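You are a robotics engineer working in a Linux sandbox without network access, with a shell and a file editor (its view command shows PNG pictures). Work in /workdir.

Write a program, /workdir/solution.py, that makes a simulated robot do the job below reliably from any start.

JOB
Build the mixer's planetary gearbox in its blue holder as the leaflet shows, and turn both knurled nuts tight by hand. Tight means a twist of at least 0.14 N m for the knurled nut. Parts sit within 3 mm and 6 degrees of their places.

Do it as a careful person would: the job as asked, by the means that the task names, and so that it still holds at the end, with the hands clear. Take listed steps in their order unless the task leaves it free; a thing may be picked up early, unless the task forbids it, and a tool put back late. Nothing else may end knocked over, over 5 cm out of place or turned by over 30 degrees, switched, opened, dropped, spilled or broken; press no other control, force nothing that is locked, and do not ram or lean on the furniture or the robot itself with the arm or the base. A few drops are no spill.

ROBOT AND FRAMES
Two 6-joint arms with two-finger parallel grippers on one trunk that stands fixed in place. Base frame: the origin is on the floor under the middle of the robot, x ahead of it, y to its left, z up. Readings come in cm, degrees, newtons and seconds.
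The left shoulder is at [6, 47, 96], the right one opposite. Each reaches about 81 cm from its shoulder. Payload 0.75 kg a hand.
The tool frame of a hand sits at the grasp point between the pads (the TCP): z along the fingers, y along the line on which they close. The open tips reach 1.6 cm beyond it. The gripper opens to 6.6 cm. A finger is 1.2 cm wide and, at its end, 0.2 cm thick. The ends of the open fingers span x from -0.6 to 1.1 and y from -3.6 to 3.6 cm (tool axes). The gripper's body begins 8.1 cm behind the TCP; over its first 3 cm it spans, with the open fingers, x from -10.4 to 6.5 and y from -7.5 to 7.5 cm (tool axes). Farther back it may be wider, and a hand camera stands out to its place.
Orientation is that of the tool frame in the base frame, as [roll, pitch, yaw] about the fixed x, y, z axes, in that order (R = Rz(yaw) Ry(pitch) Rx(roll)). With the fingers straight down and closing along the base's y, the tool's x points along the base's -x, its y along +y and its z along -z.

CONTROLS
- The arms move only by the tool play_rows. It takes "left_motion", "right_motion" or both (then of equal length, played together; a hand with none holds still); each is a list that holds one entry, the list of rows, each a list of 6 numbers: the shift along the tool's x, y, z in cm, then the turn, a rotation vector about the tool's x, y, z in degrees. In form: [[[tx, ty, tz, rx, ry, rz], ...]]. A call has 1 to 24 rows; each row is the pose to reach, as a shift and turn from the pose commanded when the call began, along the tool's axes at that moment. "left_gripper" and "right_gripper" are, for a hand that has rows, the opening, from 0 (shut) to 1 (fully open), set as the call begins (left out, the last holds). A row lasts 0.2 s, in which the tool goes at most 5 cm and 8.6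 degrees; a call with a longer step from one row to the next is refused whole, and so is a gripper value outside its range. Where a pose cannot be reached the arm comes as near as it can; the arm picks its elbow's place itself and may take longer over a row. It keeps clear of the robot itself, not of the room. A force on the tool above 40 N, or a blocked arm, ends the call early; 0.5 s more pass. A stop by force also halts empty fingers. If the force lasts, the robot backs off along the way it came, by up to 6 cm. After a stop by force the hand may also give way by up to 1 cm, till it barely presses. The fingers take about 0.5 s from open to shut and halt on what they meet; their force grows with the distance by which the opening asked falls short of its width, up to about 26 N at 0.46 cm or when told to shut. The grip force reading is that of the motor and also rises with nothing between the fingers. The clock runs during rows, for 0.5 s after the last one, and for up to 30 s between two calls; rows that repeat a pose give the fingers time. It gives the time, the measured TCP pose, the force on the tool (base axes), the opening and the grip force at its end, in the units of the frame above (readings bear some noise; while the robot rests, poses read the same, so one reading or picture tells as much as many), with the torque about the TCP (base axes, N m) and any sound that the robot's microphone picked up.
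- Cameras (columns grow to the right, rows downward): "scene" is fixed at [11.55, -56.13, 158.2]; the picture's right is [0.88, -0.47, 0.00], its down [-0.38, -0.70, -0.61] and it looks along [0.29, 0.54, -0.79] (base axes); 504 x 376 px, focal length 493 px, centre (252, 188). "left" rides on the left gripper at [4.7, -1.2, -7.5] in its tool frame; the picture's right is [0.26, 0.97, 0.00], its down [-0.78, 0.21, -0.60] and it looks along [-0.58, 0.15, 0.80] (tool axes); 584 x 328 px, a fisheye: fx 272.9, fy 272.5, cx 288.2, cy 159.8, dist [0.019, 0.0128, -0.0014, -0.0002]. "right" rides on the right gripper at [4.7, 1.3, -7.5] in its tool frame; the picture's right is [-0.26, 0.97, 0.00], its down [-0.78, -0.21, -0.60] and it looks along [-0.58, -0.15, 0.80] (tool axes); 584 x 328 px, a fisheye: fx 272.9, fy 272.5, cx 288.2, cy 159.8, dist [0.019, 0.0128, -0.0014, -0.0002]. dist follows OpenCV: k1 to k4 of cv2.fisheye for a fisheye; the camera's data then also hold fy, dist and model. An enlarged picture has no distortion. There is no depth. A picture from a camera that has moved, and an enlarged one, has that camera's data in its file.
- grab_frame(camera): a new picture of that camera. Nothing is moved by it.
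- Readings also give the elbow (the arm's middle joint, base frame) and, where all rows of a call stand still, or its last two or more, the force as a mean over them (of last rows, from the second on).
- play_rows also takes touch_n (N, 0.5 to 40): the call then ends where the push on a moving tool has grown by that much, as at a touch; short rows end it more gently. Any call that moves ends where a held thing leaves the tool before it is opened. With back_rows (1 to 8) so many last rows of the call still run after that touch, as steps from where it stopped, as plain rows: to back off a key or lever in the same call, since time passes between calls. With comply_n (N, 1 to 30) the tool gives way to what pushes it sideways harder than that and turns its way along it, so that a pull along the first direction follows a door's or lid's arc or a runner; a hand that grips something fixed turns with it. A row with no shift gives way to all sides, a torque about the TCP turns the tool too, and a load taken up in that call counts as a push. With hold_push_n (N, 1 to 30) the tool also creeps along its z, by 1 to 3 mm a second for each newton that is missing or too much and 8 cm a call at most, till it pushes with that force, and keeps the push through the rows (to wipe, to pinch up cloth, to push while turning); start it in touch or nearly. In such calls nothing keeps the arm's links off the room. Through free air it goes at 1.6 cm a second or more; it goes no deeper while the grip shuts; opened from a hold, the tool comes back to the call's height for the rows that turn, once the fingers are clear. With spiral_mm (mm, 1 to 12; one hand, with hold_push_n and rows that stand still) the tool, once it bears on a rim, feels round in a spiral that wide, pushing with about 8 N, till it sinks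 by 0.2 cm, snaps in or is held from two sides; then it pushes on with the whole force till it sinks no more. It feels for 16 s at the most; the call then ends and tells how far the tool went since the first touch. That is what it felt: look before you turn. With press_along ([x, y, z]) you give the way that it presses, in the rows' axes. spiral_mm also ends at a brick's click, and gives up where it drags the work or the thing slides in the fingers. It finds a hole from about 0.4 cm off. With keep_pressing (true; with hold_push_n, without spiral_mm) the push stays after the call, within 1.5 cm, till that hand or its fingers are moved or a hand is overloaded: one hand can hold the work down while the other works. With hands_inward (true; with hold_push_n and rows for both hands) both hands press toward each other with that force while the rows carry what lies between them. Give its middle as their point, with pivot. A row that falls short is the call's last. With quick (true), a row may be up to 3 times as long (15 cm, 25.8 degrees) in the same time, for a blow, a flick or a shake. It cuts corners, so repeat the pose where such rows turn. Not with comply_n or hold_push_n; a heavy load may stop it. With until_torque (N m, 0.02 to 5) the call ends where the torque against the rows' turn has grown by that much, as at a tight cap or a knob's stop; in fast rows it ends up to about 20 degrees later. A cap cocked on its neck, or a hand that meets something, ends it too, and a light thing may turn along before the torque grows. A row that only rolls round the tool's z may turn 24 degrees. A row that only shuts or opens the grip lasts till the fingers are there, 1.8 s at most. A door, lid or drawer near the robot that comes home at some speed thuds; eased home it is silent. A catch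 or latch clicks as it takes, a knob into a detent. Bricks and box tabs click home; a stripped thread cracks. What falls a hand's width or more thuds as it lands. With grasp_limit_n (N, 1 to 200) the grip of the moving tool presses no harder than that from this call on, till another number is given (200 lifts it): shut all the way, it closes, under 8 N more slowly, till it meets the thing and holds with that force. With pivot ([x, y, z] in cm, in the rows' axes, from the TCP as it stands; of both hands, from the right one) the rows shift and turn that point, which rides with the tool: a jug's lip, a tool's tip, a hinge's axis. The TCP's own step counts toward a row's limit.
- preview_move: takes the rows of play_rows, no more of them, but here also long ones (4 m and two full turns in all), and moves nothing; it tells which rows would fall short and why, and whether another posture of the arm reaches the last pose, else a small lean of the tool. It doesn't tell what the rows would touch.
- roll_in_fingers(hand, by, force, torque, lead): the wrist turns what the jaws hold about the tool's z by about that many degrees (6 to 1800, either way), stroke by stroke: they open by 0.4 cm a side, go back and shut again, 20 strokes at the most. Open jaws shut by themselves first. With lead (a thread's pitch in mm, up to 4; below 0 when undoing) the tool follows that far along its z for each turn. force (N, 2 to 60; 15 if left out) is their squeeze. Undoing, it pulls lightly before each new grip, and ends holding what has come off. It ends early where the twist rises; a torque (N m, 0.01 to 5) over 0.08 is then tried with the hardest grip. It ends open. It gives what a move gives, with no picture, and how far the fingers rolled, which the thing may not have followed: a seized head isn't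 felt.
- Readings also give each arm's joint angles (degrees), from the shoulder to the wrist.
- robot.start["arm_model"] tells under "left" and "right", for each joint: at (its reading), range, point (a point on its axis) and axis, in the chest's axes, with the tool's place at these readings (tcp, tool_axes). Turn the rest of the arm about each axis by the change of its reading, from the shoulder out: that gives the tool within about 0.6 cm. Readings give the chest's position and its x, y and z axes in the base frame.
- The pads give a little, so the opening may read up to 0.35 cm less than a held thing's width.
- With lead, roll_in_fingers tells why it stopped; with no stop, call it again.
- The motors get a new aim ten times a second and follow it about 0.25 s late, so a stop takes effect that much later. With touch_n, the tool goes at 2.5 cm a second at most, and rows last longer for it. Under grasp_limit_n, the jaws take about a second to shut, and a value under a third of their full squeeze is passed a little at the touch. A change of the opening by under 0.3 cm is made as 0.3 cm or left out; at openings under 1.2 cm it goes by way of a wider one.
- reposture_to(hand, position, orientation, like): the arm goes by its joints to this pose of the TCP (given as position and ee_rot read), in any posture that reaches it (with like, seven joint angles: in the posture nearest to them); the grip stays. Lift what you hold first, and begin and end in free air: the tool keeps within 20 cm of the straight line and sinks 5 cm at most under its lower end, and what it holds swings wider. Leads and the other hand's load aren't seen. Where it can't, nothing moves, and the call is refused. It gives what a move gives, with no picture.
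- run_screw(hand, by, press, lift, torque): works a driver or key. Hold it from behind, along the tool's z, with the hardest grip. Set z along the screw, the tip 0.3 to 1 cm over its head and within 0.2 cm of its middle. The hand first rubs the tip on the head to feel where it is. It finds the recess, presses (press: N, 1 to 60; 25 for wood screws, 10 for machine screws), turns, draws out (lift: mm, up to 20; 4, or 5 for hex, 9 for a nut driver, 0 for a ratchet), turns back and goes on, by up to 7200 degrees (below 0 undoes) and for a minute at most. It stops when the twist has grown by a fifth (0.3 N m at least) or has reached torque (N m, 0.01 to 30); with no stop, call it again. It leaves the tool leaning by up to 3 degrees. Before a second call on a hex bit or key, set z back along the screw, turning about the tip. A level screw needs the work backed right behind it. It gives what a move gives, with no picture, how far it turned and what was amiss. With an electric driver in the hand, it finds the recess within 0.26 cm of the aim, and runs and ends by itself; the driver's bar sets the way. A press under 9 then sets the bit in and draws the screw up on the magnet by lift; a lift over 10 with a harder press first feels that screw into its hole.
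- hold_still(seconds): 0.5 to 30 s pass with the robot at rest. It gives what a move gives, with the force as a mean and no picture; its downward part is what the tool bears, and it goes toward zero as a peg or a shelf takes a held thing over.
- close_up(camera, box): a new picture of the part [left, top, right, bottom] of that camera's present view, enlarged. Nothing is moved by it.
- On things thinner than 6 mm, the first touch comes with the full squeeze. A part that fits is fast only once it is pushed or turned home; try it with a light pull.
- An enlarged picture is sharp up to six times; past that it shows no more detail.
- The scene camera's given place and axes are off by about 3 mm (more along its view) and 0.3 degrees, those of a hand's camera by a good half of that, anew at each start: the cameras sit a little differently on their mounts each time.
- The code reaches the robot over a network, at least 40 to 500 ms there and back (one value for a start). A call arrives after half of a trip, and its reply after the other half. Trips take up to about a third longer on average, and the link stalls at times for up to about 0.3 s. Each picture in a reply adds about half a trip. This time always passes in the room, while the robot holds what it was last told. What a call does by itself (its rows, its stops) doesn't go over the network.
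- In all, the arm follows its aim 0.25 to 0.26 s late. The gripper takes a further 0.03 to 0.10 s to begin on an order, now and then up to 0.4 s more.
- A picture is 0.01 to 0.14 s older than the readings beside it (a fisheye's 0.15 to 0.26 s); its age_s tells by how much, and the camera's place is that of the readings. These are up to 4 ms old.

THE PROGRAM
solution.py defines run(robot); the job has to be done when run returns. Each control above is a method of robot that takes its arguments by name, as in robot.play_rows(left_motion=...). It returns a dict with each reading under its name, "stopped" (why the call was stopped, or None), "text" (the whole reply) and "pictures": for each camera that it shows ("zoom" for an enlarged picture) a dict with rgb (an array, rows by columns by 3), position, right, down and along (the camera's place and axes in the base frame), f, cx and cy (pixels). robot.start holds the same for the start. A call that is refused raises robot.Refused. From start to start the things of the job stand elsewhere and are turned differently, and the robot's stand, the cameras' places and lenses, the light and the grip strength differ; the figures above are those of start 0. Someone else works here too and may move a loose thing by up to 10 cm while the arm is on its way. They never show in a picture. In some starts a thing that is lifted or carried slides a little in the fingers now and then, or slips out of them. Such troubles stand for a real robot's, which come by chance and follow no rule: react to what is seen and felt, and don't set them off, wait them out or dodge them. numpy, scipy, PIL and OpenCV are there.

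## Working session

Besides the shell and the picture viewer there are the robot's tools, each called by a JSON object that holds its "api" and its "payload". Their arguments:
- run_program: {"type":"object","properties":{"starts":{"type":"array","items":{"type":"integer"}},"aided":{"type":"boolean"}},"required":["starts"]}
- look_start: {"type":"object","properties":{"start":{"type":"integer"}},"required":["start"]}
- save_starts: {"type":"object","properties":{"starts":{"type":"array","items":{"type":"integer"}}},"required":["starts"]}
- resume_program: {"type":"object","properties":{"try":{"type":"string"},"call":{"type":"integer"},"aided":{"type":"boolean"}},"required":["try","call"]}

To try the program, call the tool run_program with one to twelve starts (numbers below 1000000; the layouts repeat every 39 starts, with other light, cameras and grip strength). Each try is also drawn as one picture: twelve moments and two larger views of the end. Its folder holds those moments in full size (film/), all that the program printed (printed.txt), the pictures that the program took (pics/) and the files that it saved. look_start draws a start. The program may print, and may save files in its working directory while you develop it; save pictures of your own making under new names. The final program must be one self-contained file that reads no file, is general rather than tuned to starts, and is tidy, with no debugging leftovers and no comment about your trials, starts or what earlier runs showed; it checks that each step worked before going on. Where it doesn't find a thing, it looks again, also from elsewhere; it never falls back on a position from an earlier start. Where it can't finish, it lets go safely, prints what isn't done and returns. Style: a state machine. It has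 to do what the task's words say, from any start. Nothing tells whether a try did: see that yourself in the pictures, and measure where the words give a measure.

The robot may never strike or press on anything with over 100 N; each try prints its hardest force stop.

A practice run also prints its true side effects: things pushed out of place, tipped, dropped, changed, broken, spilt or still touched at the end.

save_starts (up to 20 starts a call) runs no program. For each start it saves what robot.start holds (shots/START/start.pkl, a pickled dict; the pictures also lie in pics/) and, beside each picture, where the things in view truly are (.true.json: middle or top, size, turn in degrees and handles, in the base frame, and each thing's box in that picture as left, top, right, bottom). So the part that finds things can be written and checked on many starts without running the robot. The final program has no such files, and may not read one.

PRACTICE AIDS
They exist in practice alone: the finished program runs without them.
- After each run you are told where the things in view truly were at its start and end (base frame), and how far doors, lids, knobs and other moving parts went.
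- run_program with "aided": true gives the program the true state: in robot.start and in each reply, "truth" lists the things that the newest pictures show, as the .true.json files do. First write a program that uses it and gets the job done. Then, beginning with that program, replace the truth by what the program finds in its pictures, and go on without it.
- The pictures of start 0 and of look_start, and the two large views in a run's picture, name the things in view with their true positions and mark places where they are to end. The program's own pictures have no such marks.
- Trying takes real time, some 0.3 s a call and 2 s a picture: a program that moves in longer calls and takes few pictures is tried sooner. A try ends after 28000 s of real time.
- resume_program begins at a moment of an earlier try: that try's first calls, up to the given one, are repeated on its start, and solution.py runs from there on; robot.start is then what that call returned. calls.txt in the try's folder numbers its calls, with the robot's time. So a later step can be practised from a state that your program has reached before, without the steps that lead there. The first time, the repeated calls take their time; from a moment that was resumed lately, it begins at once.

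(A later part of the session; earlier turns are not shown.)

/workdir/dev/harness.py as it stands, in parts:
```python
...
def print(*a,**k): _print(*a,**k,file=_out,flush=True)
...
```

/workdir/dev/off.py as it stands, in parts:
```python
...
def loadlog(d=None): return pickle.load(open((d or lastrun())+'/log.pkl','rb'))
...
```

View /workdir/v/a.png

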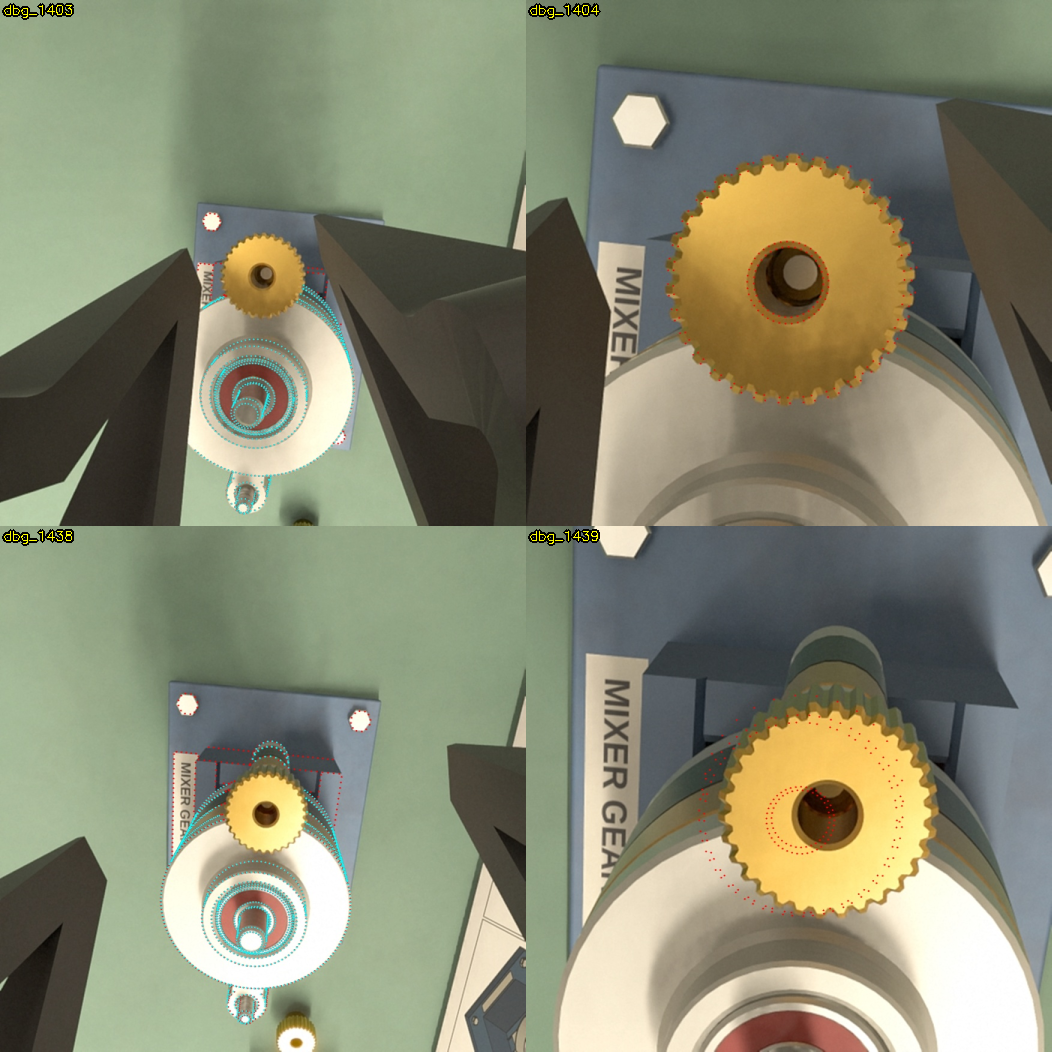

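```bash
cd /workdir; cat /tmp/tq.py; cat > /tmp/x.py <<'E'
exec(open('/workdir/dev/lib.py').read())
d=sys.argv[1]; lo=int(sys.argv[2])
L=loadlog(d)
notes={}
for l in open(d+'/notes.txt'):
    if ': stroke' in l: notes[int(l.split(':')[0])]=l.strip()
last=None
for l in L:
    if 'name' not in l or l['n']<lo: continue
    if l['n'] in notes:
        r=l['r']; w=notes[l['n']].split()
        if w[1]=='strokes': print(notes[l['n']]); arm=w[2]; lean=float(w[3]); continue
        Rm=Rotation.from_euler('xyz',r[arm+'_ee_rot'],degrees=True).as_matrix()
        print('   ',l['n'],w[2],w[3],'Tz %.2f  tool %.2f'%(r[arm+'_wrist_torque'][2],-(Rm.T@r[arm+'_wrist_torque'])[2]),r[arm+'_opening'],r[arm+'_finger_force'])
    t=l['r'].get('truth')
    if t:
        h=[x for x in t if x['name'] in('gearbox housing',)]
        c=[x for x in t if x['name'] in('gearbox end cover',)]
        n=[x for x in t if x['name']=='knurled nut' and x['centre'][2]>83]
        s=str(([x['yaw'] for x in h],[x['yaw'] for x in c],[(x['centre'],x['yaw'],[(x['yaw']-y['yaw'])%360 for y in h]) for x in n]))
        if s!=last: print(l['n'],s); last=s
E
python3 /tmp/x.py runs/039_start1 0 | cut -c1-150; python3 /tmp/x.py runs/038_start1 1130 | cut -c1-190
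```

```text
exec(open('/workdir/dev/lib.py').read())
import re
d=sys.argv[1]; L=loadlog(d); R={l['n']:l for l in L if 'name' in l}; D={l['drive']:l for l in L if 'drive' in l}
for line in open(d+'/notes.txt'):
    m=re.match(r'(\d+): stroke (\d+) (\d*)',line)
    if m and int(m.group(2))>=int(sys.argv[2]):
        n=int(m.group(1)); l=D[n]; r=R[n]['r']; a=l['arm']; Rm=Rotation.from_euler('xyz',r[a+'_ee_rot'],degrees=True).as_matrix()
        print(n,m.group(2),m.group(3),'Tz %.2f'%r[a+'_wrist_torque'][2],'tool',Rm.T@r[a+'_wrist_torque'],'lead',l['lead'],'grip',r[a+'_finger_force'])
    elif 'strokes' in line: print(line.strip())
1253 ([-92.0], [88.0], [([45.2, -1.1, 84.2], 158.0, [250.0])])
1130 ([-92.0], [88.0], [([45.2, -1.1, 84.2], -20.0, [72.0])])Traceback (most recent call last):
  File "/tmp/x.py", line 13, in <module>
    Rm=Rotation.from_euler('xyz',r[arm+'_ee_rot'],degrees=True).as_matrix()
                                   ^^^
NameError: name 'arm' is not defined. Did you mean: 'Arm'?
Traceback (most recent call last):
  File "/tmp/x.py", line 13, in <module>
    Rm=Rotation.from_euler('xyz',r[arm+'_ee_rot'],degrees=True).as_matrix()
                                   ^^^
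NameError: name 'arm' is not defined. Did you mean: 'Arm'?
```

```bash
cd /workdir; python3 - <<'E'
s=open('/tmp/x.py').read()
s=s.replace("last=None\n","last=None; arm='right'\n").replace("    if l['n'] in notes:\n","    if l['n'] in notes and 'right_ee_rot' in l['r']:\n")
s=s.replace("        if w[1]=='strokes': print(notes[l['n']]); arm=w[2]; lean=float(w[3]); continue\n","        if w[1]=='strokes': print(notes[l['n']]); arm=w[2]; continue\n        arm='left' if 'left_motion' in l['args'] else 'right'\n")
open('/tmp/nq.py','w').write(s)
E
python3 /tmp/nq.py runs/039_start1 0 | cut -c1-150; python3 /tmp/nq.py runs/038_start1 1130 | cut -c1-190
```

```text
1253 ([-92.0], [88.0], [([45.2, -1.1, 84.2], 158.0, [250.0])])
    1265 2880 0 Tz 0.04  tool -0.03 2.8 0.0
    1267 2880 0 Tz 0.06  tool 0.02 2.8 0.1
1269 ([-92.0], [88.0], [([45.2, -1.2, 84.2], 159.0, [251.0])])
    1270 2880 200 Tz 0.19  tool 0.09 1.89 28.4
1270 ([-93.0], [88.0], [([45.2, -1.2, 84.2], 158.0, [251.0])])
1271 ([-92.0], [88.0], [([45.2, -1.2, 84.2], 158.0, [250.0])])
    1275 2920 200 Tz 0.16  tool 0.10 1.89 28.3
1275 ([-93.0], [88.0], [([45.2, -1.2, 84.2], 157.0, [250.0])])
1276 ([-92.0], [88.0], [([45.2, -1.2, 84.2], 157.0, [249.0])])
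1278 ([-91.0], [89.0], [([45.1, -1.2, 84.2], 158.0, [249.0])])
    1279 2960 200 Tz 0.17  tool 0.09 1.89 27.3
1279 ([-93.0], [88.0], [([45.2, -1.2, 84.2], 157.0, [250.0])])
1280 ([-92.0], [88.0], [([45.2, -1.2, 84.2], 157.0, [249.0])])
1282 ([-91.0], [89.0], [([45.2, -1.2, 84.2], 158.0, [249.0])])
    1283 3000 200 Tz 0.17  tool 0.09 1.89 27.9
1283 ([-93.0], [88.0], [([45.2, -1.2, 84.2], 156.0, [249.0])])
1284 ([-92.0], [88.0], [([45.2, -1.2, 84.2], 156.0, [248.0])])
1287: strokes right -10 220 40
    1301 3040 0 Tz 0.01  tool -0.00 2.8 0.0
    1303 3040 0 Tz 0.07  tool 0.06 2.8 0.0
1305 ([-91.0], [89.0], [([45.2, -1.1, 84.2], 157.0, [248.0])])
    1306 3040 200 Tz 0.18  tool 0.15 1.85 28.0
1306 ([-93.0], [88.0], [([45.3, -1.1, 84.2], 156.0, [249.0])])
1307 ([-92.0], [88.0], [([45.2, -1.2, 84.2], 156.0, [248.0])])
1310 ([-92.0], [89.0], [([45.2, -1.1, 84.2], 157.0, [249.0])])
    1311 3080 200 Tz 0.14  tool 0.12 1.85 28.1
1311 ([-93.0], [88.0], [([45.2, -1.1, 84.2], 155.0, [248.0])])
1312 ([-92.0], [88.0], [([45.2, -1.1, 84.2], 155.0, [247.0])])
1315 ([-92.0], [89.0], [([45.2, -1.1, 84.2], 156.0, [248.0])])
    1316 3120 200 Tz 0.17  tool 0.15 1.85 28.0
1316 ([-93.0], [88.0], [([45.3, -1.0, 84.2], 155.0, [248.0])])
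1317 ([-92.0], [88.0], [([45.2, -1.1, 84.2], 155.0, [247.0])])
    1320 3160 200 Tz 0.10  tool 0.08 1.85 28.5
1320 ([-93.0], [88.0], [([45.2, -1.1, 84.2], 154.0, [247.0])])
1321 ([-92.0], [88.0], [([45.2, -1.1, 84.2], 154.0, [246.0])])
1324: strokes right 10 70 40
    1339 3200 0 Tz 0.01  tool 0.01 2.76 0.1
    1341 3200 0 Tz 0.00  tool -0.00 2.76 0.1
1343 ([-92.0], [88.0], [([45.3, -1.0, 84.2], 154.0, [246.0])])
    1344 3200 200 Tz 0.15  tool 0.14 1.85 27.8
1344 ([-93.0], [88.0], [([45.3, -1.1, 84.2], 154.0, [247.0])])
1345 ([-92.0], [88.0], [([45.2, -1.1, 84.2], 154.0, [246.0])])
1347 ([-92.0], [88.0], [([45.2, -1.0, 84.2], 154.0, [246.0])])
    1348 3240 200 Tz 0.19  tool 0.18 1.85 28.6
1348 ([-93.0], [88.0], [([45.3, -1.1, 84.2], 153.0, [246.0])])
1349 ([-92.0], [88.0], [([45.2, -1.1, 84.2], 153.0, [245.0])])
1351 ([-92.0], [88.0], [([45.2, -1.0, 84.2], 154.0, [246.0])])
    1352 3280 200 Tz 0.17  tool 0.15 1.85 27.6
1352 ([-93.0], [88.0], [([45.2, -1.1, 84.2], 153.0, [246.0])])
1353 ([-92.0], [88.0], [([45.2, -1.1, 84.2], 153.0, [245.0])])
1355 ([-92.0], [88.0], [([45.2, -1.0, 84.2], 153.0, [245.0])])
    1356 3320 200 Tz 0.18  tool 0.16 1.85 28.0
1356 ([-93.0], [88.0], [([45.2, -1.1, 84.2], 152.0, [245.0])])
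1357 ([-92.0], [88.0], [([45.2, -1.1, 84.2], 152.0, [244.0])])
1360: strokes right 25 80 40
    1374 3360 0 Tz -0.01  tool 0.00 2.76 0.1
    1377 3360 0 Tz -0.02  tool -0.03 2.76 0.1
1379 ([-92.0], [88.0], [([45.2, -1.1, 84.2], 153.0, [245.0])])
    1380 3360 200 Tz 0.10  tool 0.07 1.85 28.4
1380 ([-93.0], [88.0], [([45.2, -1.1, 84.2], 152.0, [245.0])])
1381 ([-92.0], [88.0], [([45.2, -1.1, 84.2], 152.0, [244.0])])
1383 ([-91.0], [89.0], [([45.1, -1.1, 84.2], 153.0, [244.0])])
    1384 3400 200 Tz 0.10  tool 0.09 1.85 27.6
1384 ([-92.0], [88.0], [([45.2, -1.2, 84.2], 151.0, [243.0])])
1385 ([-92.0], [88.0], [([45.2, -1.1, 84.2], 152.0, [244.0])])
1387 ([-92.0], [89.0], [([45.2, -1.1, 84.2], 152.0, [244.0])])
    1388 3440 200 Tz 0.05  tool 0.03 1.68 28.7
1388 ([-91.0], [89.0], [([44.8, -1.4, 84.4], 153.0, [244.0])])
1389 ([-90.0], [90.0], [([45.1, -1.1, 84.2], 153.0, [243.0])])
    1392 3480 200 Tz -0.04  tool -0.05 1.65 27.8
1392 ([-90.0], [90.0], [([44.8, -1.4, 84.4], 154.0, [244.0])])
1393 ([-90.0], [90.0], [([45.0, -1.1, 84.2], 154.0, [244.0])])
1396: strokes right -25 290 40
    1413 3520 0 Tz 0.05  tool -0.02 2.76 0.0
    1415 3520 0 Tz 0.07  tool 0.02 2.76 0.0
1417 ([-90.0], [90.0], [([44.9, -1.2, 84.2], 154.0, [244.0])])
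    1418 3520 200 Tz 0.22  tool 0.15 1.85 27.7
1418 ([-93.0], [88.0], [([45.2, -1.2, 84.2], 151.0, [244.0])])
1419 ([-92.0], [88.0], [([45.2, -1.2, 84.2], 151.0, [243.0])])
1421 ([-89.0], [91.0], [([44.9, -1.2, 84.2], 154.0, [243.0])])
    1422 3560 200 Tz 0.12  tool 0.11 1.85 28.3
1422 ([-92.0], [88.0], [([45.2, -1.2, 84.2], 150.0, [242.0])])
1424 ([-92.0], [88.0], [([45.2, -1.1, 84.2], 150.0, [242.0])])
1425 ([-89.0], [91.0], [([44.9, -1.2, 84.2], 153.0, [242.0])])
    1426 3600 200 Tz 0.22  tool 0.14 1.85 28.0
1426 ([-92.0], [88.0], [([45.2, -1.2, 84.2], 150.0, [242.0])])
1427 ([-92.0], [88.0], [([45.2, -1.1, 84.2], 150.0, [242.0])])
1431 ([-89.0], [91.0], [([45.0, -1.2, 84.2], 153.0, [242.0])])
    1432 3640 200 Tz 0.11  tool 0.13 1.85 28.0
1432 ([-92.0], [88.0], [([45.2, -1.2, 84.2], 150.0, [242.0])])
1433 ([-92.0], [88.0], [([45.2, -1.1, 84.2], 150.0, [242.0])])
1434 ([-92.0], [89.0], [([45.2, -1.1, 84.2], 150.0, [242.0])])
1435 ([-91.0], [89.0], [([45.2, -1.1, 84.2], 151.0, [242.0])])
1436: strokes right -10 290 40
1130 ([-92.0], [88.0], [([45.2, -1.1, 84.2], -20.0, [72.0])])
    1142 2040 0 Tz 0.04  tool -0.03 2.76 0.0
    1145 2040 0 Tz 0.03  tool -0.03 2.76 0.0
    1147 2040 0 Tz 0.01  tool -0.06 2.76 0.2
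1149 ([-92.0], [89.0], [([45.2, -1.1, 84.2], -20.0, [72.0])])
    1150 2040 200 Tz 0.08  tool 0.02 1.89 28.1
1150 ([-91.0], [90.0], [([45.1, -1.1, 84.3], -59.0, [32.0])])
1151 ([-91.0], [90.0], [([45.1, -1.1, 84.2], -59.0, [32.0])])
1153 ([-90.0], [90.0], [([45.1, -1.1, 84.2], -59.0, [31.0])])
    1154 2080 200 Tz 0.07  tool -0.03 1.85 27.8
1154 ([-91.0], [90.0], [([45.1, -1.1, 84.2], -99.0, [352.0])])
1157 ([-91.0], [89.0], [([45.1, -1.0, 84.2], -99.0, [352.0])])
    1158 2120 200 Tz 0.09  tool 0.02 1.85 28.2
1158 ([-91.0], [89.0], [([45.1, -1.1, 84.2], -138.0, [313.0])])
1161 ([-90.0], [90.0], [([45.1, -1.1, 84.2], -138.0, [312.0])])
    1162 2160 200 Tz 0.15  tool 0.08 1.85 28.2
1162 ([-92.0], [88.0], [([45.2, -1.1, 84.2], -172.0, [280.0])])
1165 ([-92.0], [89.0], [([45.2, -1.1, 84.2], -171.0, [281.0])])
    1166 2200 200 Tz 0.13  tool 0.04 1.85 27.5
1166 ([-93.0], [88.0], [([45.2, -1.1, 84.2], 168.0, [261.0])])
1167 ([-92.0], [88.0], [([45.2, -1.1, 84.2], 168.0, [260.0])])
1169 ([-92.0], [89.0], [([45.1, -1.1, 84.2], 169.0, [261.0])])
    1170 2240 200 Tz 0.17  tool 0.10 1.85 28.4
1170 ([-93.0], [88.0], [([45.2, -1.1, 84.2], 168.0, [261.0])])
1171 ([-92.0], [88.0], [([45.2, -1.1, 84.2], 168.0, [260.0])])
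    1177 2280 200 Tz 0.08  tool 0.01 1.89 28.1
1177 ([-93.0], [88.0], [([45.2, -1.1, 84.2], 167.0, [260.0])])
1178 ([-92.0], [88.0], [([45.2, -1.1, 84.2], 167.0, [259.0])])
1180 ([-92.0], [88.0], [([45.2, -1.1, 84.2], 168.0, [260.0])])
    1181 2320 200 Tz 0.11  tool 0.03 1.89 28.2
1181 ([-92.0], [88.0], [([45.2, -1.1, 84.2], 166.0, [258.0])])
1184 ([-92.0], [88.0], [([45.2, -1.1, 84.2], 167.0, [259.0])])
    1185 2360 200 Tz 0.15  tool 0.08 1.82 28.2
1185 ([-92.0], [88.0], [([45.0, -1.4, 84.4], 165.0, [257.0])])
1186 ([-92.0], [88.0], [([45.2, -1.1, 84.2], 165.0, [257.0])])
1188 ([-91.0], [89.0], [([45.1, -1.1, 84.2], 166.0, [257.0])])
    1189 2400 200 Tz 0.14  tool 0.06 1.82 28.3
1189 ([-92.0], [88.0], [([45.0, -1.4, 84.4], 164.0, [256.0])])
1190 ([-92.0], [88.0], [([45.2, -1.1, 84.2], 165.0, [257.0])])
1192 ([-92.0], [89.0], [([45.2, -1.1, 84.2], 165.0, [257.0])])
    1193 2440 200 Tz 0.11  tool 0.05 1.89 28.0
1193 ([-93.0], [88.0], [([45.2, -1.1, 84.2], 164.0, [257.0])])
1194 ([-92.0], [88.0], [([45.2, -1.1, 84.2], 164.0, [256.0])])
1198 ([-92.0], [88.0], [([45.3, -1.1, 84.2], 164.0, [256.0])])
    1199 2480 200 Tz 0.13  tool 0.06 1.89 28.1
1199 ([-93.0], [88.0], [([45.2, -1.1, 84.2], 163.0, [256.0])])
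1200 ([-92.0], [88.0], [([45.2, -1.1, 84.2], 163.0, [255.0])])
    1206 2520 200 Tz 0.15  tool 0.06 1.89 27.7
1206 ([-93.0], [88.0], [([45.2, -1.1, 84.2], 162.0, [255.0])])
1207 ([-92.0], [88.0], [([45.2, -1.1, 84.2], 162.0, [254.0])])
1210 ([-92.0], [88.0], [([45.2, -1.1, 84.2], 163.0, [255.0])])
    1211 2560 200 Tz 0.12  tool 0.06 1.82 28.2
1211 ([-92.0], [88.0], [([45.0, -1.4, 84.4], 162.0, [254.0])])
1212 ([-92.0], [89.0], [([45.2, -1.2, 84.2], 163.0, [255.0])])
1215 ([-91.0], [89.0], [([45.2, -1.2, 84.2], 163.0, [254.0])])
    1216 2600 200 Tz 0.13  tool 0.08 1.89 27.3
1216 ([-93.0], [88.0], [([45.2, -1.1, 84.2], 161.0, [254.0])])
1217 ([-92.0], [88.0], [([45.2, -1.1, 84.2], 161.0, [253.0])])
1219 ([-92.0], [89.0], [([45.2, -1.1, 84.2], 162.0, [254.0])])
    1220 2640 200 Tz 0.17  tool 0.08 1.89 28.2
1220 ([-93.0], [88.0], [([45.2, -1.1, 84.2], 161.0, [254.0])])
1221 ([-92.0], [88.0], [([45.2, -1.1, 84.2], 161.0, [253.0])])
1224 ([-92.0], [88.0], [([45.2, -1.2, 84.2], 162.0, [254.0])])
    1225 2680 200 Tz 0.16  tool 0.08 1.89 28.2
1225 ([-93.0], [88.0], [([45.2, -1.2, 84.2], 160.0, [253.0])])
1226 ([-92.0], [88.0], [([45.2, -1.2, 84.2], 160.0, [252.0])])
1228 ([-92.0], [89.0], [([45.2, -1.2, 84.2], 161.0, [253.0])])
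    1229 2720 200 Tz 0.11  tool 0.06 1.82 27.3
1229 ([-92.0], [88.0], [([45.1, -1.4, 84.3], 160.0, [252.0])])
1230 ([-92.0], [88.0], [([45.2, -1.1, 84.2], 160.0, [252.0])])
    1236 2760 200 Tz 0.16  tool 0.06 1.89 28.4
1236 ([-93.0], [88.0], [([45.2, -1.2, 84.2], 159.0, [252.0])])
1237 ([-92.0], [88.0], [([45.2, -1.2, 84.2], 159.0, [251.0])])
1240 ([-92.0], [88.0], [([45.2, -1.2, 84.2], 160.0, [252.0])])
    1241 2800 200 Tz 0.17  tool 0.08 1.89 27.6
1241 ([-93.0], [88.0], [([45.2, -1.2, 84.2], 159.0, [252.0])])
1242 ([-92.0], [88.0], [([45.2, -1.2, 84.2], 159.0, [251.0])])
1245 ([-91.0], [89.0], [([45.1, -1.2, 84.2], 160.0, [251.0])])
    1246 2840 200 Tz 0.19  tool 0.09 1.89 27.8
1246 ([-93.0], [88.0], [([45.3, -1.1, 84.2], 158.0, [251.0])])
1247 ([-92.0], [88.0], [([45.2, -1.1, 84.2], 158.0, [250.0])])
1280 ([-92.0], [88.0], [([47.1, -10.5, 88.3], 39.0, [131.0]), ([45.2, -1.1, 84.2], 158.0, [250.0])])
1281 ([-92.0], [88.0], [([44.7, -7.9, 86.3], -177.0, [275.0]), ([45.2, -1.1, 84.2], 158.0, [250.0])])
1283 ([-92.0], [88.0], [([44.7, -7.9, 86.1], -177.0, [275.0]), ([45.2, -1.1, 84.2], 158.0, [250.0])])
1284 ([-92.0], [88.0], [([45.0, -7.9, 85.7], -177.0, [275.0]), ([45.2, -1.1, 84.2], 158.0, [250.0])])
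1285 ([-92.0], [88.0], [([44.9, -7.9, 85.3], -177.0, [275.0]), ([45.2, -1.1, 84.2], 158.0, [250.0])])
1287 ([-92.0], [88.0], [([45.0, -7.9, 85.2], -177.0, [275.0]), ([45.2, -1.1, 84.2], 158.0, [250.0])])
1288 ([-92.0], [88.0], [([45.0, -7.9, 85.0], -177.0, [275.0]), ([45.2, -1.1, 84.2], 158.0, [250.0])])
1289 ([-92.0], [88.0], [([45.1, -7.7, 84.9], -177.0, [275.0]), ([45.2, -1.1, 84.2], 158.0, [250.0])])
1292 ([-91.0], [89.0], [([45.1, -7.9, 84.8], -178.0, [273.0]), ([45.2, -1.1, 84.2], 159.0, [250.0])])
1294 ([-91.0], [89.0], [([45.1, -7.8, 84.8], -179.0, [272.0]), ([45.3, -1.0, 84.2], 160.0, [251.0])])
1297 ([-91.0], [89.0], [([45.1, -7.8, 84.8], -180.0, [271.0]), ([45.3, -1.0, 84.2], 160.0, [251.0])])
1298 ([-91.0], [89.0], [([45.1, -7.8, 84.8], -180.0, [271.0]), ([45.2, -1.0, 84.2], 160.0, [251.0])])
1299 ([-91.0], [89.0], [([45.1, -7.8, 84.7], -180.0, [271.0]), ([45.2, -1.0, 84.2], 160.0, [251.0])])
1300 ([-91.0], [89.0], [([45.1, -7.8, 84.7], 180.0, [271.0]), ([45.2, -1.0, 84.2], 160.0, [251.0])])
1302 ([-91.0], [89.0], [([45.1, -7.9, 84.7], 180.0, [271.0]), ([45.2, -1.1, 84.2], 160.0, [251.0])])
    1321 0 12 Tz 0.05  tool 0.05 1.93 10.9
1321 ([-92.0], [88.0], [([45.0, -8.0, 84.6], 60.0, [152.0]), ([45.2, -1.2, 84.2], 159.0, [251.0])])
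1322 ([-92.0], [88.0], [([45.0, -7.9, 84.6], 60.0, [152.0]), ([45.2, -1.2, 84.2], 159.0, [251.0])])
1324 ([-92.0], [89.0], [([45.0, -7.9, 84.7], 61.0, [153.0]), ([45.2, -1.1, 84.2], 159.0, [251.0])])
    1325 120 200 Tz 0.08  tool 0.07 1.89 28.0
1325 ([-91.0], [89.0], [([45.0, -8.0, 84.6], -58.0, [33.0]), ([45.2, -1.2, 84.2], 159.0, [250.0])])
    1331 240 200 Tz 0.06  tool 0.05 1.85 28.2
1331 ([-92.0], [88.0], [([45.0, -7.9, 84.6], -178.0, [274.0]), ([45.2, -1.1, 84.2], 158.0, [250.0])])
1332 ([-92.0], [88.0], [([45.0, -7.9, 84.6], -177.0, [275.0]), ([45.2, -1.1, 84.2], 158.0, [250.0])])
1334 ([-92.0], [88.0], [([44.9, -8.0, 84.6], -177.0, [275.0]), ([45.2, -1.2, 84.2], 158.0, [250.0])])
    1335 360 200 Tz 0.06  tool 0.05 1.89 28.4
1335 ([-91.0], [89.0], [([45.1, -7.9, 84.6], 62.0, [153.0]), ([45.2, -1.1, 84.2], 160.0, [251.0])])
    1339 480 200 Tz 0.01  tool 0.02 1.85 28.0
1339 ([-92.0], [88.0], [([45.0, -7.9, 84.5], -57.0, [35.0]), ([45.2, -1.1, 84.2], 158.0, [250.0])])
1340 ([-92.0], [88.0], [([45.0, -7.9, 84.5], -56.0, [36.0]), ([45.2, -1.2, 84.2], 158.0, [250.0])])
1343 ([-92.0], [88.0], [([44.9, -8.0, 84.5], -56.0, [36.0]), ([45.2, -1.2, 84.2], 158.0, [250.0])])
    1344 600 200 Tz 0.01  tool -0.00 1.85 28.0
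1344 ([-92.0], [88.0], [([45.0, -7.9, 84.5], -176.0, [276.0]), ([45.3, -1.1, 84.2], 158.0, [250.0])])
1345 ([-92.0], [88.0], [([45.0, -7.9, 84.5], -176.0, [276.0]), ([45.2, -1.1, 84.2], 158.0, [250.0])])
1347 ([-92.0], [88.0], [([44.9, -8.0, 84.5], -176.0, [276.0]), ([45.2, -1.2, 84.2], 159.0, [251.0])])
    1348 720 200 Tz 0.03  tool 0.03 1.85 28.2
1348 ([-91.0], [89.0], [([45.1, -7.9, 84.5], 63.0, [154.0]), ([45.2, -1.1, 84.2], 160.0, [251.0])])
    1354 840 200 Tz 0.02  tool 0.01 1.85 28.0
1354 ([-91.0], [90.0], [([45.1, -7.9, 84.5], -55.0, [36.0]), ([45.2, -1.1, 84.2], 160.0, [251.0])])
    1358 960 200 Tz 0.08  tool 0.07 1.85 28.2
1358 ([-91.0], [90.0], [([45.1, -7.9, 84.4], -175.0, [276.0]), ([45.2, -1.1, 84.2], 160.0, [251.0])])
1361 ([-91.0], [90.0], [([45.1, -8.0, 84.4], -175.0, [276.0]), ([45.2, -1.2, 84.2], 160.0, [251.0])])
    1362 1080 200 Tz 0.05  tool 0.05 1.89 28.3
1362 ([-91.0], [89.0], [([45.1, -7.9, 84.4], 65.0, [156.0]), ([45.2, -1.1, 84.2], 160.0, [251.0])])
1365 ([-91.0], [89.0], [([45.1, -7.9, 84.4], 66.0, [157.0]), ([45.2, -1.1, 84.2], 160.0, [251.0])])
    1366 1200 200 Tz 0.09  tool 0.08 1.85 27.8
1366 ([-91.0], [89.0], [([45.1, -8.0, 84.4], -54.0, [37.0]), ([45.2, -1.2, 84.2], 160.0, [251.0])])
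1369 ([-91.0], [89.0], [([45.1, -7.9, 84.4], -53.0, [38.0]), ([45.2, -1.1, 84.2], 160.0, [251.0])])
    1370 1320 200 Tz 0.05  tool 0.04 1.85 28.2
1370 ([-90.0], [90.0], [([45.1, -8.0, 84.4], -173.0, [277.0]), ([45.2, -1.2, 84.2], 161.0, [251.0])])
1371 ([-90.0], [90.0], [([45.1, -8.0, 84.4], -173.0, [277.0]), ([45.2, -1.2, 84.2], 160.0, [250.0])])
1375 ([-90.0], [90.0], [([45.1, -7.9, 84.4], -173.0, [277.0]), ([45.2, -1.1, 84.2], 160.0, [250.0])])
    1376 1440 200 Tz 0.02  tool 0.02 1.89 28.1
1376 ([-90.0], [90.0], [([45.1, -7.9, 84.3], 67.0, [157.0]), ([45.2, -1.1, 84.2], 161.0, [251.0])])
1377 ([-90.0], [90.0], [([45.1, -7.9, 84.3], 67.0, [157.0]), ([45.2, -1.1, 84.2], 160.0, [250.0])])
1379 ([-90.0], [90.0], [([45.1, -7.9, 84.3], 68.0, [158.0]), ([45.2, -1.1, 84.2], 160.0, [250.0])])
    1380 1560 200 Tz 0.03  tool 0.03 1.85 27.3
1380 ([-91.0], [89.0], [([45.1, -7.9, 84.3], -52.0, [39.0]), ([45.2, -1.1, 84.2], 160.0, [251.0])])
1384 ([-91.0], [90.0], [([45.1, -7.9, 84.3], -51.0, [40.0]), ([45.2, -1.1, 84.2], 160.0, [251.0])])
    1385 1680 200 Tz 0.04  tool 0.03 1.85 28.2
1385 ([-90.0], [90.0], [([45.2, -7.9, 84.3], -171.0, [279.0]), ([45.2, -1.1, 84.2], 161.0, [251.0])])
1386 ([-90.0], [90.0], [([45.1, -7.9, 84.3], -171.0, [279.0]), ([45.1, -1.1, 84.2], 161.0, [251.0])])
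1388 ([-90.0], [90.0], [([45.1, -7.9, 84.3], -170.0, [280.0]), ([45.1, -1.1, 84.2], 161.0, [251.0])])
    1389 1800 200 Tz 0.05  tool 0.04 1.89 27.9
1389 ([-90.0], [90.0], [([45.2, -7.9, 84.3], 71.0, [161.0]), ([45.2, -1.1, 84.2], 161.0, [251.0])])
1390 ([-90.0], [90.0], [([45.1, -7.9, 84.2], 70.0, [160.0]), ([45.1, -1.1, 84.2], 161.0, [251.0])])
1392 ([-90.0], [90.0], [([45.1, -8.0, 84.2], 71.0, [161.0]), ([45.1, -1.2, 84.2], 161.0, [251.0])])
    1393 1920 200 Tz 0.08  tool 0.07 1.85 28.1
1393 ([-90.0], [90.0], [([45.1, -7.9, 84.2], -49.0, [41.0]), ([45.2, -1.1, 84.2], 161.0, [251.0])])
1394 ([-90.0], [90.0], [([45.1, -7.9, 84.2], -49.0, [41.0]), ([45.1, -1.1, 84.2], 161.0, [251.0])])
1401: strokes right -10 290 40
    1415 2040 0 Tz -0.02  tool -0.03 2.8 0.1
    1417 2040 0 Tz 0.00  tool -0.01 2.8 0.0
    1420 2040 0 Tz 0.00  tool -0.00 2.8 0.1
1422 ([-92.0], [88.0], [([45.0, -8.0, 84.2], -51.0, [41.0]), ([45.2, -1.2, 84.2], 159.0, [251.0])])
    1423 2040 200 Tz 0.01  tool -0.03 1.85 28.2
1423 ([-91.0], [89.0], [([45.0, -7.9, 84.2], -91.0, [0.0]), ([45.2, -1.1, 84.2], 160.0, [251.0])])
1427 ([-91.0], [89.0], [([45.1, -7.9, 84.2], -91.0, [0.0]), ([45.2, -1.1, 84.2], 160.0, [251.0])])
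    1428 2080 200 Tz 0.03  tool 0.02 1.85 28.1
1428 ([-90.0], [90.0], [([45.1, -8.0, 84.2], -131.0, [319.0]), ([45.2, -1.1, 84.2], 160.0, [250.0])])
1431 ([-91.0], [89.0], [([45.0, -8.0, 84.2], -131.0, [320.0]), ([45.1, -1.2, 84.2], 160.0, [251.0])])
    1432 2120 200 Tz 0.10  tool 0.06 1.85 28.1
1432 ([-92.0], [88.0], [([45.0, -7.9, 84.2], -170.0, [282.0]), ([45.2, -1.1, 84.2], 159.0, [251.0])])
1435 ([-92.0], [89.0], [([45.0, -7.9, 84.2], -170.0, [282.0]), ([45.2, -1.1, 84.2], 159.0, [251.0])])
    1436 2160 200 Tz 0.23  tool 0.21 1.89 28.0
1436 ([-93.0], [88.0], [([45.0, -7.8, 84.2], 153.0, [246.0]), ([45.3, -1.1, 84.2], 158.0, [251.0])])
1437 ([-92.0], [88.0], [([45.0, -7.9, 84.2], 153.0, [245.0]), ([45.2, -1.1, 84.2], 159.0, [251.0])])
1439 ([-92.0], [89.0], [([45.1, -7.9, 84.2], 154.0, [246.0]), ([45.2, -1.1, 84.2], 159.0, [251.0])])
    1440 2200 200 Tz 0.16  tool 0.19 1.89 27.9
1440 ([-93.0], [88.0], [([44.9, -7.8, 84.2], 152.0, [245.0]), ([45.3, -1.1, 84.2], 158.0, [251.0])])
1441 ([-92.0], [88.0], [([45.0, -7.8, 84.2], 152.0, [244.0]), ([45.2, -1.1, 84.2], 158.0, [250.0])])
1443 ([-92.0], [88.0], [([45.0, -7.8, 84.2], 153.0, [245.0]), ([45.2, -1.1, 84.2], 159.0, [251.0])])
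    1444 2240 200 Tz 0.18  tool 0.17 1.89 27.9
1444 ([-93.0], [88.0], [([44.9, -7.9, 84.2], 152.0, [245.0]), ([45.3, -1.1, 84.2], 158.0, [251.0])])
1445 ([-92.0], [88.0], [([45.0, -7.9, 84.2], 152.0, [244.0]), ([45.2, -1.1, 84.2], 158.0, [250.0])])
1451 ([-92.0], [88.0], [([45.0, -7.9, 84.2], 152.0, [244.0]), ([45.2, -1.1, 84.2], 159.0, [251.0])])
    1452 2280 200 Tz 0.23  tool 0.20 1.85 28.2
1452 ([-93.0], [88.0], [([44.9, -7.8, 84.2], 151.0, [244.0]), ([45.3, -1.1, 84.2], 158.0, [251.0])])
1453 ([-92.0], [88.0], [([45.0, -7.8, 84.2], 151.0, [243.0]), ([45.2, -1.1, 84.2], 158.0, [250.0])])
1455 ([-92.0], [88.0], [([45.0, -7.8, 84.2], 151.0, [243.0]), ([45.2, -1.1, 84.2], 159.0, [251.0])])
    1456 2320 200 Tz 0.18  tool 0.15 1.85 27.5
1456 ([-93.0], [88.0], [([44.9, -7.9, 84.2], 150.0, [243.0]), ([45.2, -1.1, 84.2], 158.0, [251.0])])
1457 ([-92.0], [88.0], [([45.0, -7.8, 84.2], 150.0, [242.0]), ([45.2, -1.1, 84.2], 158.0, [250.0])])
1459 ([-92.0], [88.0], [([44.9, -7.9, 84.2], 150.0, [242.0]), ([45.2, -1.1, 84.2], 159.0, [251.0])])
    1460 2360 200 Tz 0.18  tool 0.15 1.85 28.2
1460 ([-93.0], [88.0], [([44.9, -7.9, 84.2], 149.0, [242.0]), ([45.3, -1.1, 84.2], 158.0, [251.0])])
1461 ([-92.0], [88.0], [([45.0, -7.9, 84.2], 149.0, [241.0]), ([45.2, -1.1, 84.2], 158.0, [250.0])])
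```

```bash
cd /workdir; python3 /tmp/nq.py runs/038_start1 0 | head -40 | cut -c1-150; for r in 034 035 036 037; do echo == $r; python3 /tmp/nq.py runs/${r}_start1 0 > /tmp/o.txt 2>&1; wc -l /tmp/o.txt; done; python3 /tmp/nq.py runs/036_start1 0 | cut -c1-150 | awk 'NR<25 || NR>60' | head -100
```

```text
971 ([-90.0], [90.0], [])
995 ([-90.0], [90.0], [([46.6, -10.7, 88.5], 129.0, [219.0])])
996 ([-90.0], [90.0], [([44.9, -1.1, 86.3], -149.0, [301.0])])
998 ([-90.0], [90.0], [([45.0, -1.1, 85.8], -148.0, [302.0])])
999 ([-90.0], [90.0], [([45.0, -1.1, 85.5], -148.0, [302.0])])
1000 ([-90.0], [90.0], [([45.2, -0.9, 85.4], -148.0, [302.0])])
1002 ([-90.0], [90.0], [([45.2, -0.9, 85.0], -148.0, [302.0])])
1003 ([-90.0], [90.0], [([45.1, -1.0, 84.8], -145.0, [305.0])])
1005 ([-90.0], [89.0], [([45.1, -1.0, 84.7], -143.0, [307.0])])
1006 ([-91.0], [89.0], [([45.2, -0.9, 84.7], -144.0, [307.0])])
1007 ([-91.0], [89.0], [([45.2, -0.9, 84.6], -144.0, [307.0])])
1009 ([-91.0], [89.0], [([45.2, -0.9, 84.6], -143.0, [308.0])])
1020 ([-91.0], [89.0], [([45.2, -1.1, 84.7], -143.0, [308.0])])
1039 ([-92.0], [88.0], [([45.2, -1.1, 84.7], -145.0, [307.0])])
    1040 0 12 Tz 0.06  tool 0.00 1.89 9.9
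1040 ([-90.0], [90.0], [([45.1, -1.0, 84.6], 96.0, [186.0])])
1044 ([-91.0], [89.0], [([45.1, -1.0, 84.6], 95.0, [186.0])])
    1045 120 200 Tz 0.09  tool 0.02 1.85 28.3
1045 ([-91.0], [89.0], [([45.1, -1.0, 84.6], -25.0, [66.0])])
1046 ([-91.0], [89.0], [([45.1, -1.1, 84.6], -25.0, [66.0])])
1052 ([-91.0], [89.0], [([45.2, -1.0, 84.6], -25.0, [66.0])])
    1053 240 200 Tz 0.09  tool 0.02 1.89 28.2
1053 ([-92.0], [89.0], [([45.2, -1.0, 84.6], -144.0, [308.0])])
1054 ([-92.0], [89.0], [([45.2, -1.1, 84.6], -144.0, [308.0])])
1056 ([-91.0], [89.0], [([45.1, -1.1, 84.6], -144.0, [307.0])])
    1057 360 200 Tz 0.11  tool 0.09 1.85 28.3
1057 ([-91.0], [89.0], [([45.1, -1.1, 84.6], 96.0, [187.0])])
1058 ([-91.0], [89.0], [([45.2, -1.1, 84.6], 96.0, [187.0])])
1060 ([-92.0], [89.0], [([45.2, -1.0, 84.6], 96.0, [188.0])])
    1061 480 200 Tz 0.09  tool 0.04 1.85 27.9
1061 ([-91.0], [89.0], [([45.1, -1.1, 84.5], -23.0, [68.0])])
1062 ([-91.0], [89.0], [([45.1, -1.0, 84.5], -23.0, [68.0])])
    1065 600 200 Tz 0.09  tool 0.01 1.89 28.0
1065 ([-91.0], [89.0], [([45.2, -1.1, 84.5], -142.0, [309.0])])
1070 ([-91.0], [89.0], [([45.1, -1.1, 84.5], -142.0, [309.0])])
    1071 720 200 Tz 0.10  tool 0.02 1.85 28.3
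1071 ([-91.0], [89.0], [([45.2, -1.0, 84.5], 97.0, [188.0])])
1077 ([-91.0], [89.0], [([45.2, -1.1, 84.5], 97.0, [188.0])])
    1078 840 200 Tz 0.08  tool 0.02 1.85 28.2
1078 ([-92.0], [88.0], [([45.2, -1.1, 84.5], -23.0, [69.0])])
== 034
30 /tmp/o.txt
== 035
29 /tmp/o.txt
== 036
229 /tmp/o.txt
== 037
29 /tmp/o.txt
971 ([-90.0], [90.0], [])
998 ([-90.0], [90.0], [([46.5, -10.5, 87.9], 129.0, [219.0])])
999 ([-90.0], [90.0], [([44.8, -1.2, 85.7], -148.0, [302.0])])
1001 ([-90.0], [90.0], [([45.0, -1.0, 85.4], -148.0, [302.0])])
1002 ([-90.0], [90.0], [([44.9, -1.0, 85.2], -148.0, [302.0])])
1003 ([-90.0], [90.0], [([45.1, -0.9, 85.2], -148.0, [302.0])])
1005 ([-90.0], [90.0], [([45.1, -1.0, 84.7], -147.0, [303.0])])
1011 ([-90.0], [90.0], [([45.1, -0.9, 84.6], -146.0, [304.0])])
1013 ([-90.0], [90.0], [([45.2, -0.8, 84.6], -146.0, [304.0])])
1015 ([-90.0], [90.0], [([45.1, -0.8, 84.6], -146.0, [304.0])])
1019 ([-90.0], [90.0], [([45.1, -0.9, 84.6], -146.0, [304.0])])
1020 ([-90.0], [90.0], [([45.0, -0.9, 84.6], -146.0, [304.0])])
1021 ([-89.0], [91.0], [([44.9, -0.8, 85.1], -145.0, [304.0])])
1023 ([-89.0], [91.0], [([44.7, -0.9, 84.8], -145.0, [304.0])])
1024 ([-89.0], [91.0], [([44.8, -0.9, 84.8], -145.0, [304.0])])
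1025 ([-89.0], [91.0], [([45.0, -0.7, 84.8], -144.0, [305.0])])
1027 ([-88.0], [92.0], [([45.0, -1.0, 84.8], -144.0, [304.0])])
1028 ([-88.0], [92.0], [([45.0, -0.9, 84.7], -144.0, [304.0])])
1029 ([-88.0], [92.0], [([45.0, -0.9, 84.7], -145.0, [303.0])])
1033 ([-88.0], [92.0], [([44.8, -0.9, 85.3], -143.0, [305.0])])
1034 ([-88.0], [92.0], [([44.7, -0.9, 85.1], -143.0, [305.0])])
1035 ([-88.0], [92.0], [([44.9, -0.7, 85.4], -143.0, [305.0])])
1036 ([-88.0], [92.0], [([45.0, -0.7, 85.4], -143.0, [305.0])])
1037 ([-88.0], [92.0], [([44.9, -0.9, 85.1], -143.0, [305.0])])
1124 ([-88.0], [92.0], [([45.0, -1.2, 84.5], 57.0, [145.0])])
    1125 880 [-0.02 Tz 0.08  tool -0.06 1.85 28.5
1125 ([-89.0], [91.0], [([45.1, -1.1, 84.5], -51.0, [38.0])])
1127 ([-88.0], [92.0], [([45.0, -1.1, 84.5], -49.0, [39.0])])
1129 ([-89.0], [92.0], [([45.1, -1.2, 84.5], -50.0, [39.0])])
    1130 990 [-0.08 Tz 0.07  tool -0.04 1.85 27.6
1130 ([-88.0], [92.0], [([45.0, -1.1, 84.4], -160.0, [288.0])])
1132 ([-88.0], [92.0], [([45.0, -1.1, 84.4], -159.0, [289.0])])
1134 ([-88.0], [92.0], [([45.0, -1.2, 84.4], -160.0, [288.0])])
    1135 1100 [-0.13 Tz 0.12  tool -0.05 1.85 28.3
1135 ([-88.0], [92.0], [([45.0, -1.1, 84.4], 90.0, [178.0])])
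1137 ([-88.0], [92.0], [([45.0, -1.1, 84.4], 91.0, [179.0])])
1140 ([-88.0], [92.0], [([45.0, -1.2, 84.4], 90.0, [178.0])])
    1141 1210 [-0.08 Tz 0.06  tool -0.09 1.89 28.0
1141 ([-88.0], [93.0], [([45.0, -1.1, 84.4], -20.0, [68.0])])
1147 ([-88.0], [92.0], [([45.0, -1.2, 84.4], -21.0, [67.0])])
    1148 1320 [-0.13 Tz 0.06  tool -0.09 1.85 28.1
1148 ([-88.0], [92.0], [([45.0, -1.1, 84.4], -130.0, [318.0])])
1150 ([-88.0], [93.0], [([45.0, -1.1, 84.4], -125.0, [323.0])])
1152 ([-88.0], [92.0], [([45.0, -1.2, 84.4], -125.0, [323.0])])
    1153 1430 [-0.06 Tz 0.11  tool -0.06 1.89 28.2
1153 ([-88.0], [93.0], [([45.0, -1.1, 84.3], 127.0, [215.0])])
1159 ([-88.0], [92.0], [([45.0, -1.2, 84.3], 127.0, [215.0])])
    1160 1540 [-0.14 Tz 0.13  tool -0.02 1.85 27.8
1160 ([-88.0], [92.0], [([45.0, -1.1, 84.3], 17.0, [105.0])])
1162 ([-88.0], [93.0], [([45.0, -1.1, 84.3], 19.0, [107.0])])
1165 ([-89.0], [91.0], [([45.1, -1.2, 84.3], 19.0, [108.0])])
    1166 1650 [-0.08 Tz 0.10  tool -0.07 1.85 28.2
1166 ([-88.0], [92.0], [([45.0, -1.1, 84.3], -91.0, [357.0])])
1168 ([-88.0], [92.0], [([45.0, -1.1, 84.3], -89.0, [359.0])])
1171 ([-88.0], [92.0], [([45.0, -1.2, 84.3], -90.0, [358.0])])
    1172 1760 [ Tz 0.09  tool 0.00 1.89 28.1
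1172 ([-88.0], [92.0], [([44.9, -1.1, 84.3], 160.0, [248.0])])
1173 ([-88.0], [92.0], [([45.0, -1.1, 84.3], 160.0, [248.0])])
1174 ([-88.0], [92.0], [([45.0, -1.1, 84.3], 162.0, [250.0])])
1180 ([-88.0], [92.0], [([45.0, -1.2, 84.3], 161.0, [249.0])])
    1181 1870 [-0.09 Tz 0.14  tool -0.05 1.85 28.2
1181 ([-88.0], [92.0], [([45.0, -1.2, 84.2], 52.0, [140.0])])
1183 ([-88.0], [92.0], [([45.0, -1.1, 84.2], 55.0, [143.0])])
1190 ([-88.0], [92.0], [([45.0, -1.2, 84.3], 54.0, [142.0])])
    1191 1980 [-0.06 Tz 0.09  tool -0.05 1.89 28.1
1191 ([-88.0], [92.0], [([45.0, -1.1, 84.2], -55.0, [33.0])])
1193 ([-88.0], [92.0], [([45.0, -1.1, 84.2], -50.0, [38.0])])
1196 ([-89.0], [91.0], [([45.1, -1.2, 84.3], -51.0, [38.0])])
    1197 2090 [-0.14 Tz 0.18  tool 0.06 1.85 27.3
1197 ([-91.0], [89.0], [([45.2, -1.2, 84.2], -160.0, [291.0])])
1198 ([-91.0], [90.0], [([45.2, -1.1, 84.2], -160.0, [291.0])])
1199 ([-88.0], [93.0], [([45.0, -1.1, 84.2], -157.0, [291.0])])
1201 ([-89.0], [92.0], [([45.1, -1.2, 84.2], -158.0, [291.0])])
    1202 2200 [-0.01 Tz 0.27  tool 0.14 1.89 27.9
1202 ([-92.0], [88.0], [([45.2, -1.2, 84.2], 162.0, [254.0])])
1203 ([-92.0], [88.0], [([45.2, -1.2, 84.2], 163.0, [255.0])])
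1204 ([-88.0], [92.0], [([45.0, -1.1, 84.2], 167.0, [255.0])])
1207 ([-89.0], [91.0], [([45.1, -1.1, 84.2], 166.0, [255.0])])
    1208 2310 [-0.03 Tz 0.29  tool 0.14 1.89 27.9
1208 ([-92.0], [88.0], [([45.2, -1.2, 84.2], 161.0, [253.0])])
1209 ([-92.0], [88.0], [([45.2, -1.1, 84.2], 162.0, [254.0])])
1210 ([-88.0], [92.0], [([45.0, -1.0, 84.2], 166.0, [254.0])])
1216 ([-88.0], [92.0], [([45.0, -1.1, 84.2], 165.0, [253.0])])
    1217 2420 [-0.07 Tz 0.28  tool 0.14 1.89 27.9
1217 ([-93.0], [88.0], [([45.2, -1.2, 84.2], 160.0, [253.0])])
1218 ([-92.0], [88.0], [([45.2, -1.1, 84.2], 160.0, [252.0])])
1219 ([-88.0], [92.0], [([45.0, -1.0, 84.2], 164.0, [252.0])])
1223 ([-88.0], [92.0], [([45.0, -1.2, 84.2], 164.0, [252.0])])
    1224 2530 [-0.07 Tz 0.25  tool 0.06 1.89 27.8
1224 ([-92.0], [88.0], [([45.2, -1.2, 84.2], 158.0, [250.0])])
1225 ([-92.0], [89.0], [([45.2, -1.1, 84.2], 159.0, [251.0])])
1226 ([-88.0], [92.0], [([45.0, -1.0, 84.2], 163.0, [251.0])])
1229 ([-88.0], [92.0], [([45.0, -1.2, 84.2], 163.0, [251.0])])
    1230 2640 [-0.06 Tz 0.30  tool 0.16 1.85 27.9
1230 ([-92.0], [88.0], [([45.2, -1.2, 84.2], 157.0, [249.0])])
1231 ([-92.0], [88.0], [([45.2, -1.1, 84.2], 158.0, [250.0])])
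1232 ([-89.0], [91.0], [([45.0, -1.1, 84.2], 160.0, [249.0])])
1257 ([-89.0], [91.0], [([47.6, -11.0, 88.3], 41.0, [130.0]), ([45.0, -1.1, 84.2], 160.0, [249.0])])
1258 ([-89.0], [91.0], [([45.4, -7.9, 88.1], -156.0, [293.0]), ([45.0, -1.1, 84.2], 160.0, [249.0])])
1259 ([-89.0], [91.0], [([45.1, -8.0, 86.0], -145.0, [304.0]), ([45.0, -1.1, 84.2], 160.0, [249.0])])Traceback (most recent call last):
  File "/tmp/nq.py", line 22, in <module>
    if s!=last: print(l['n'],s); last=s
                ~~~~~^^^^^^^^^^
BrokenPipeError: [Errno 32] Broken pipe
```

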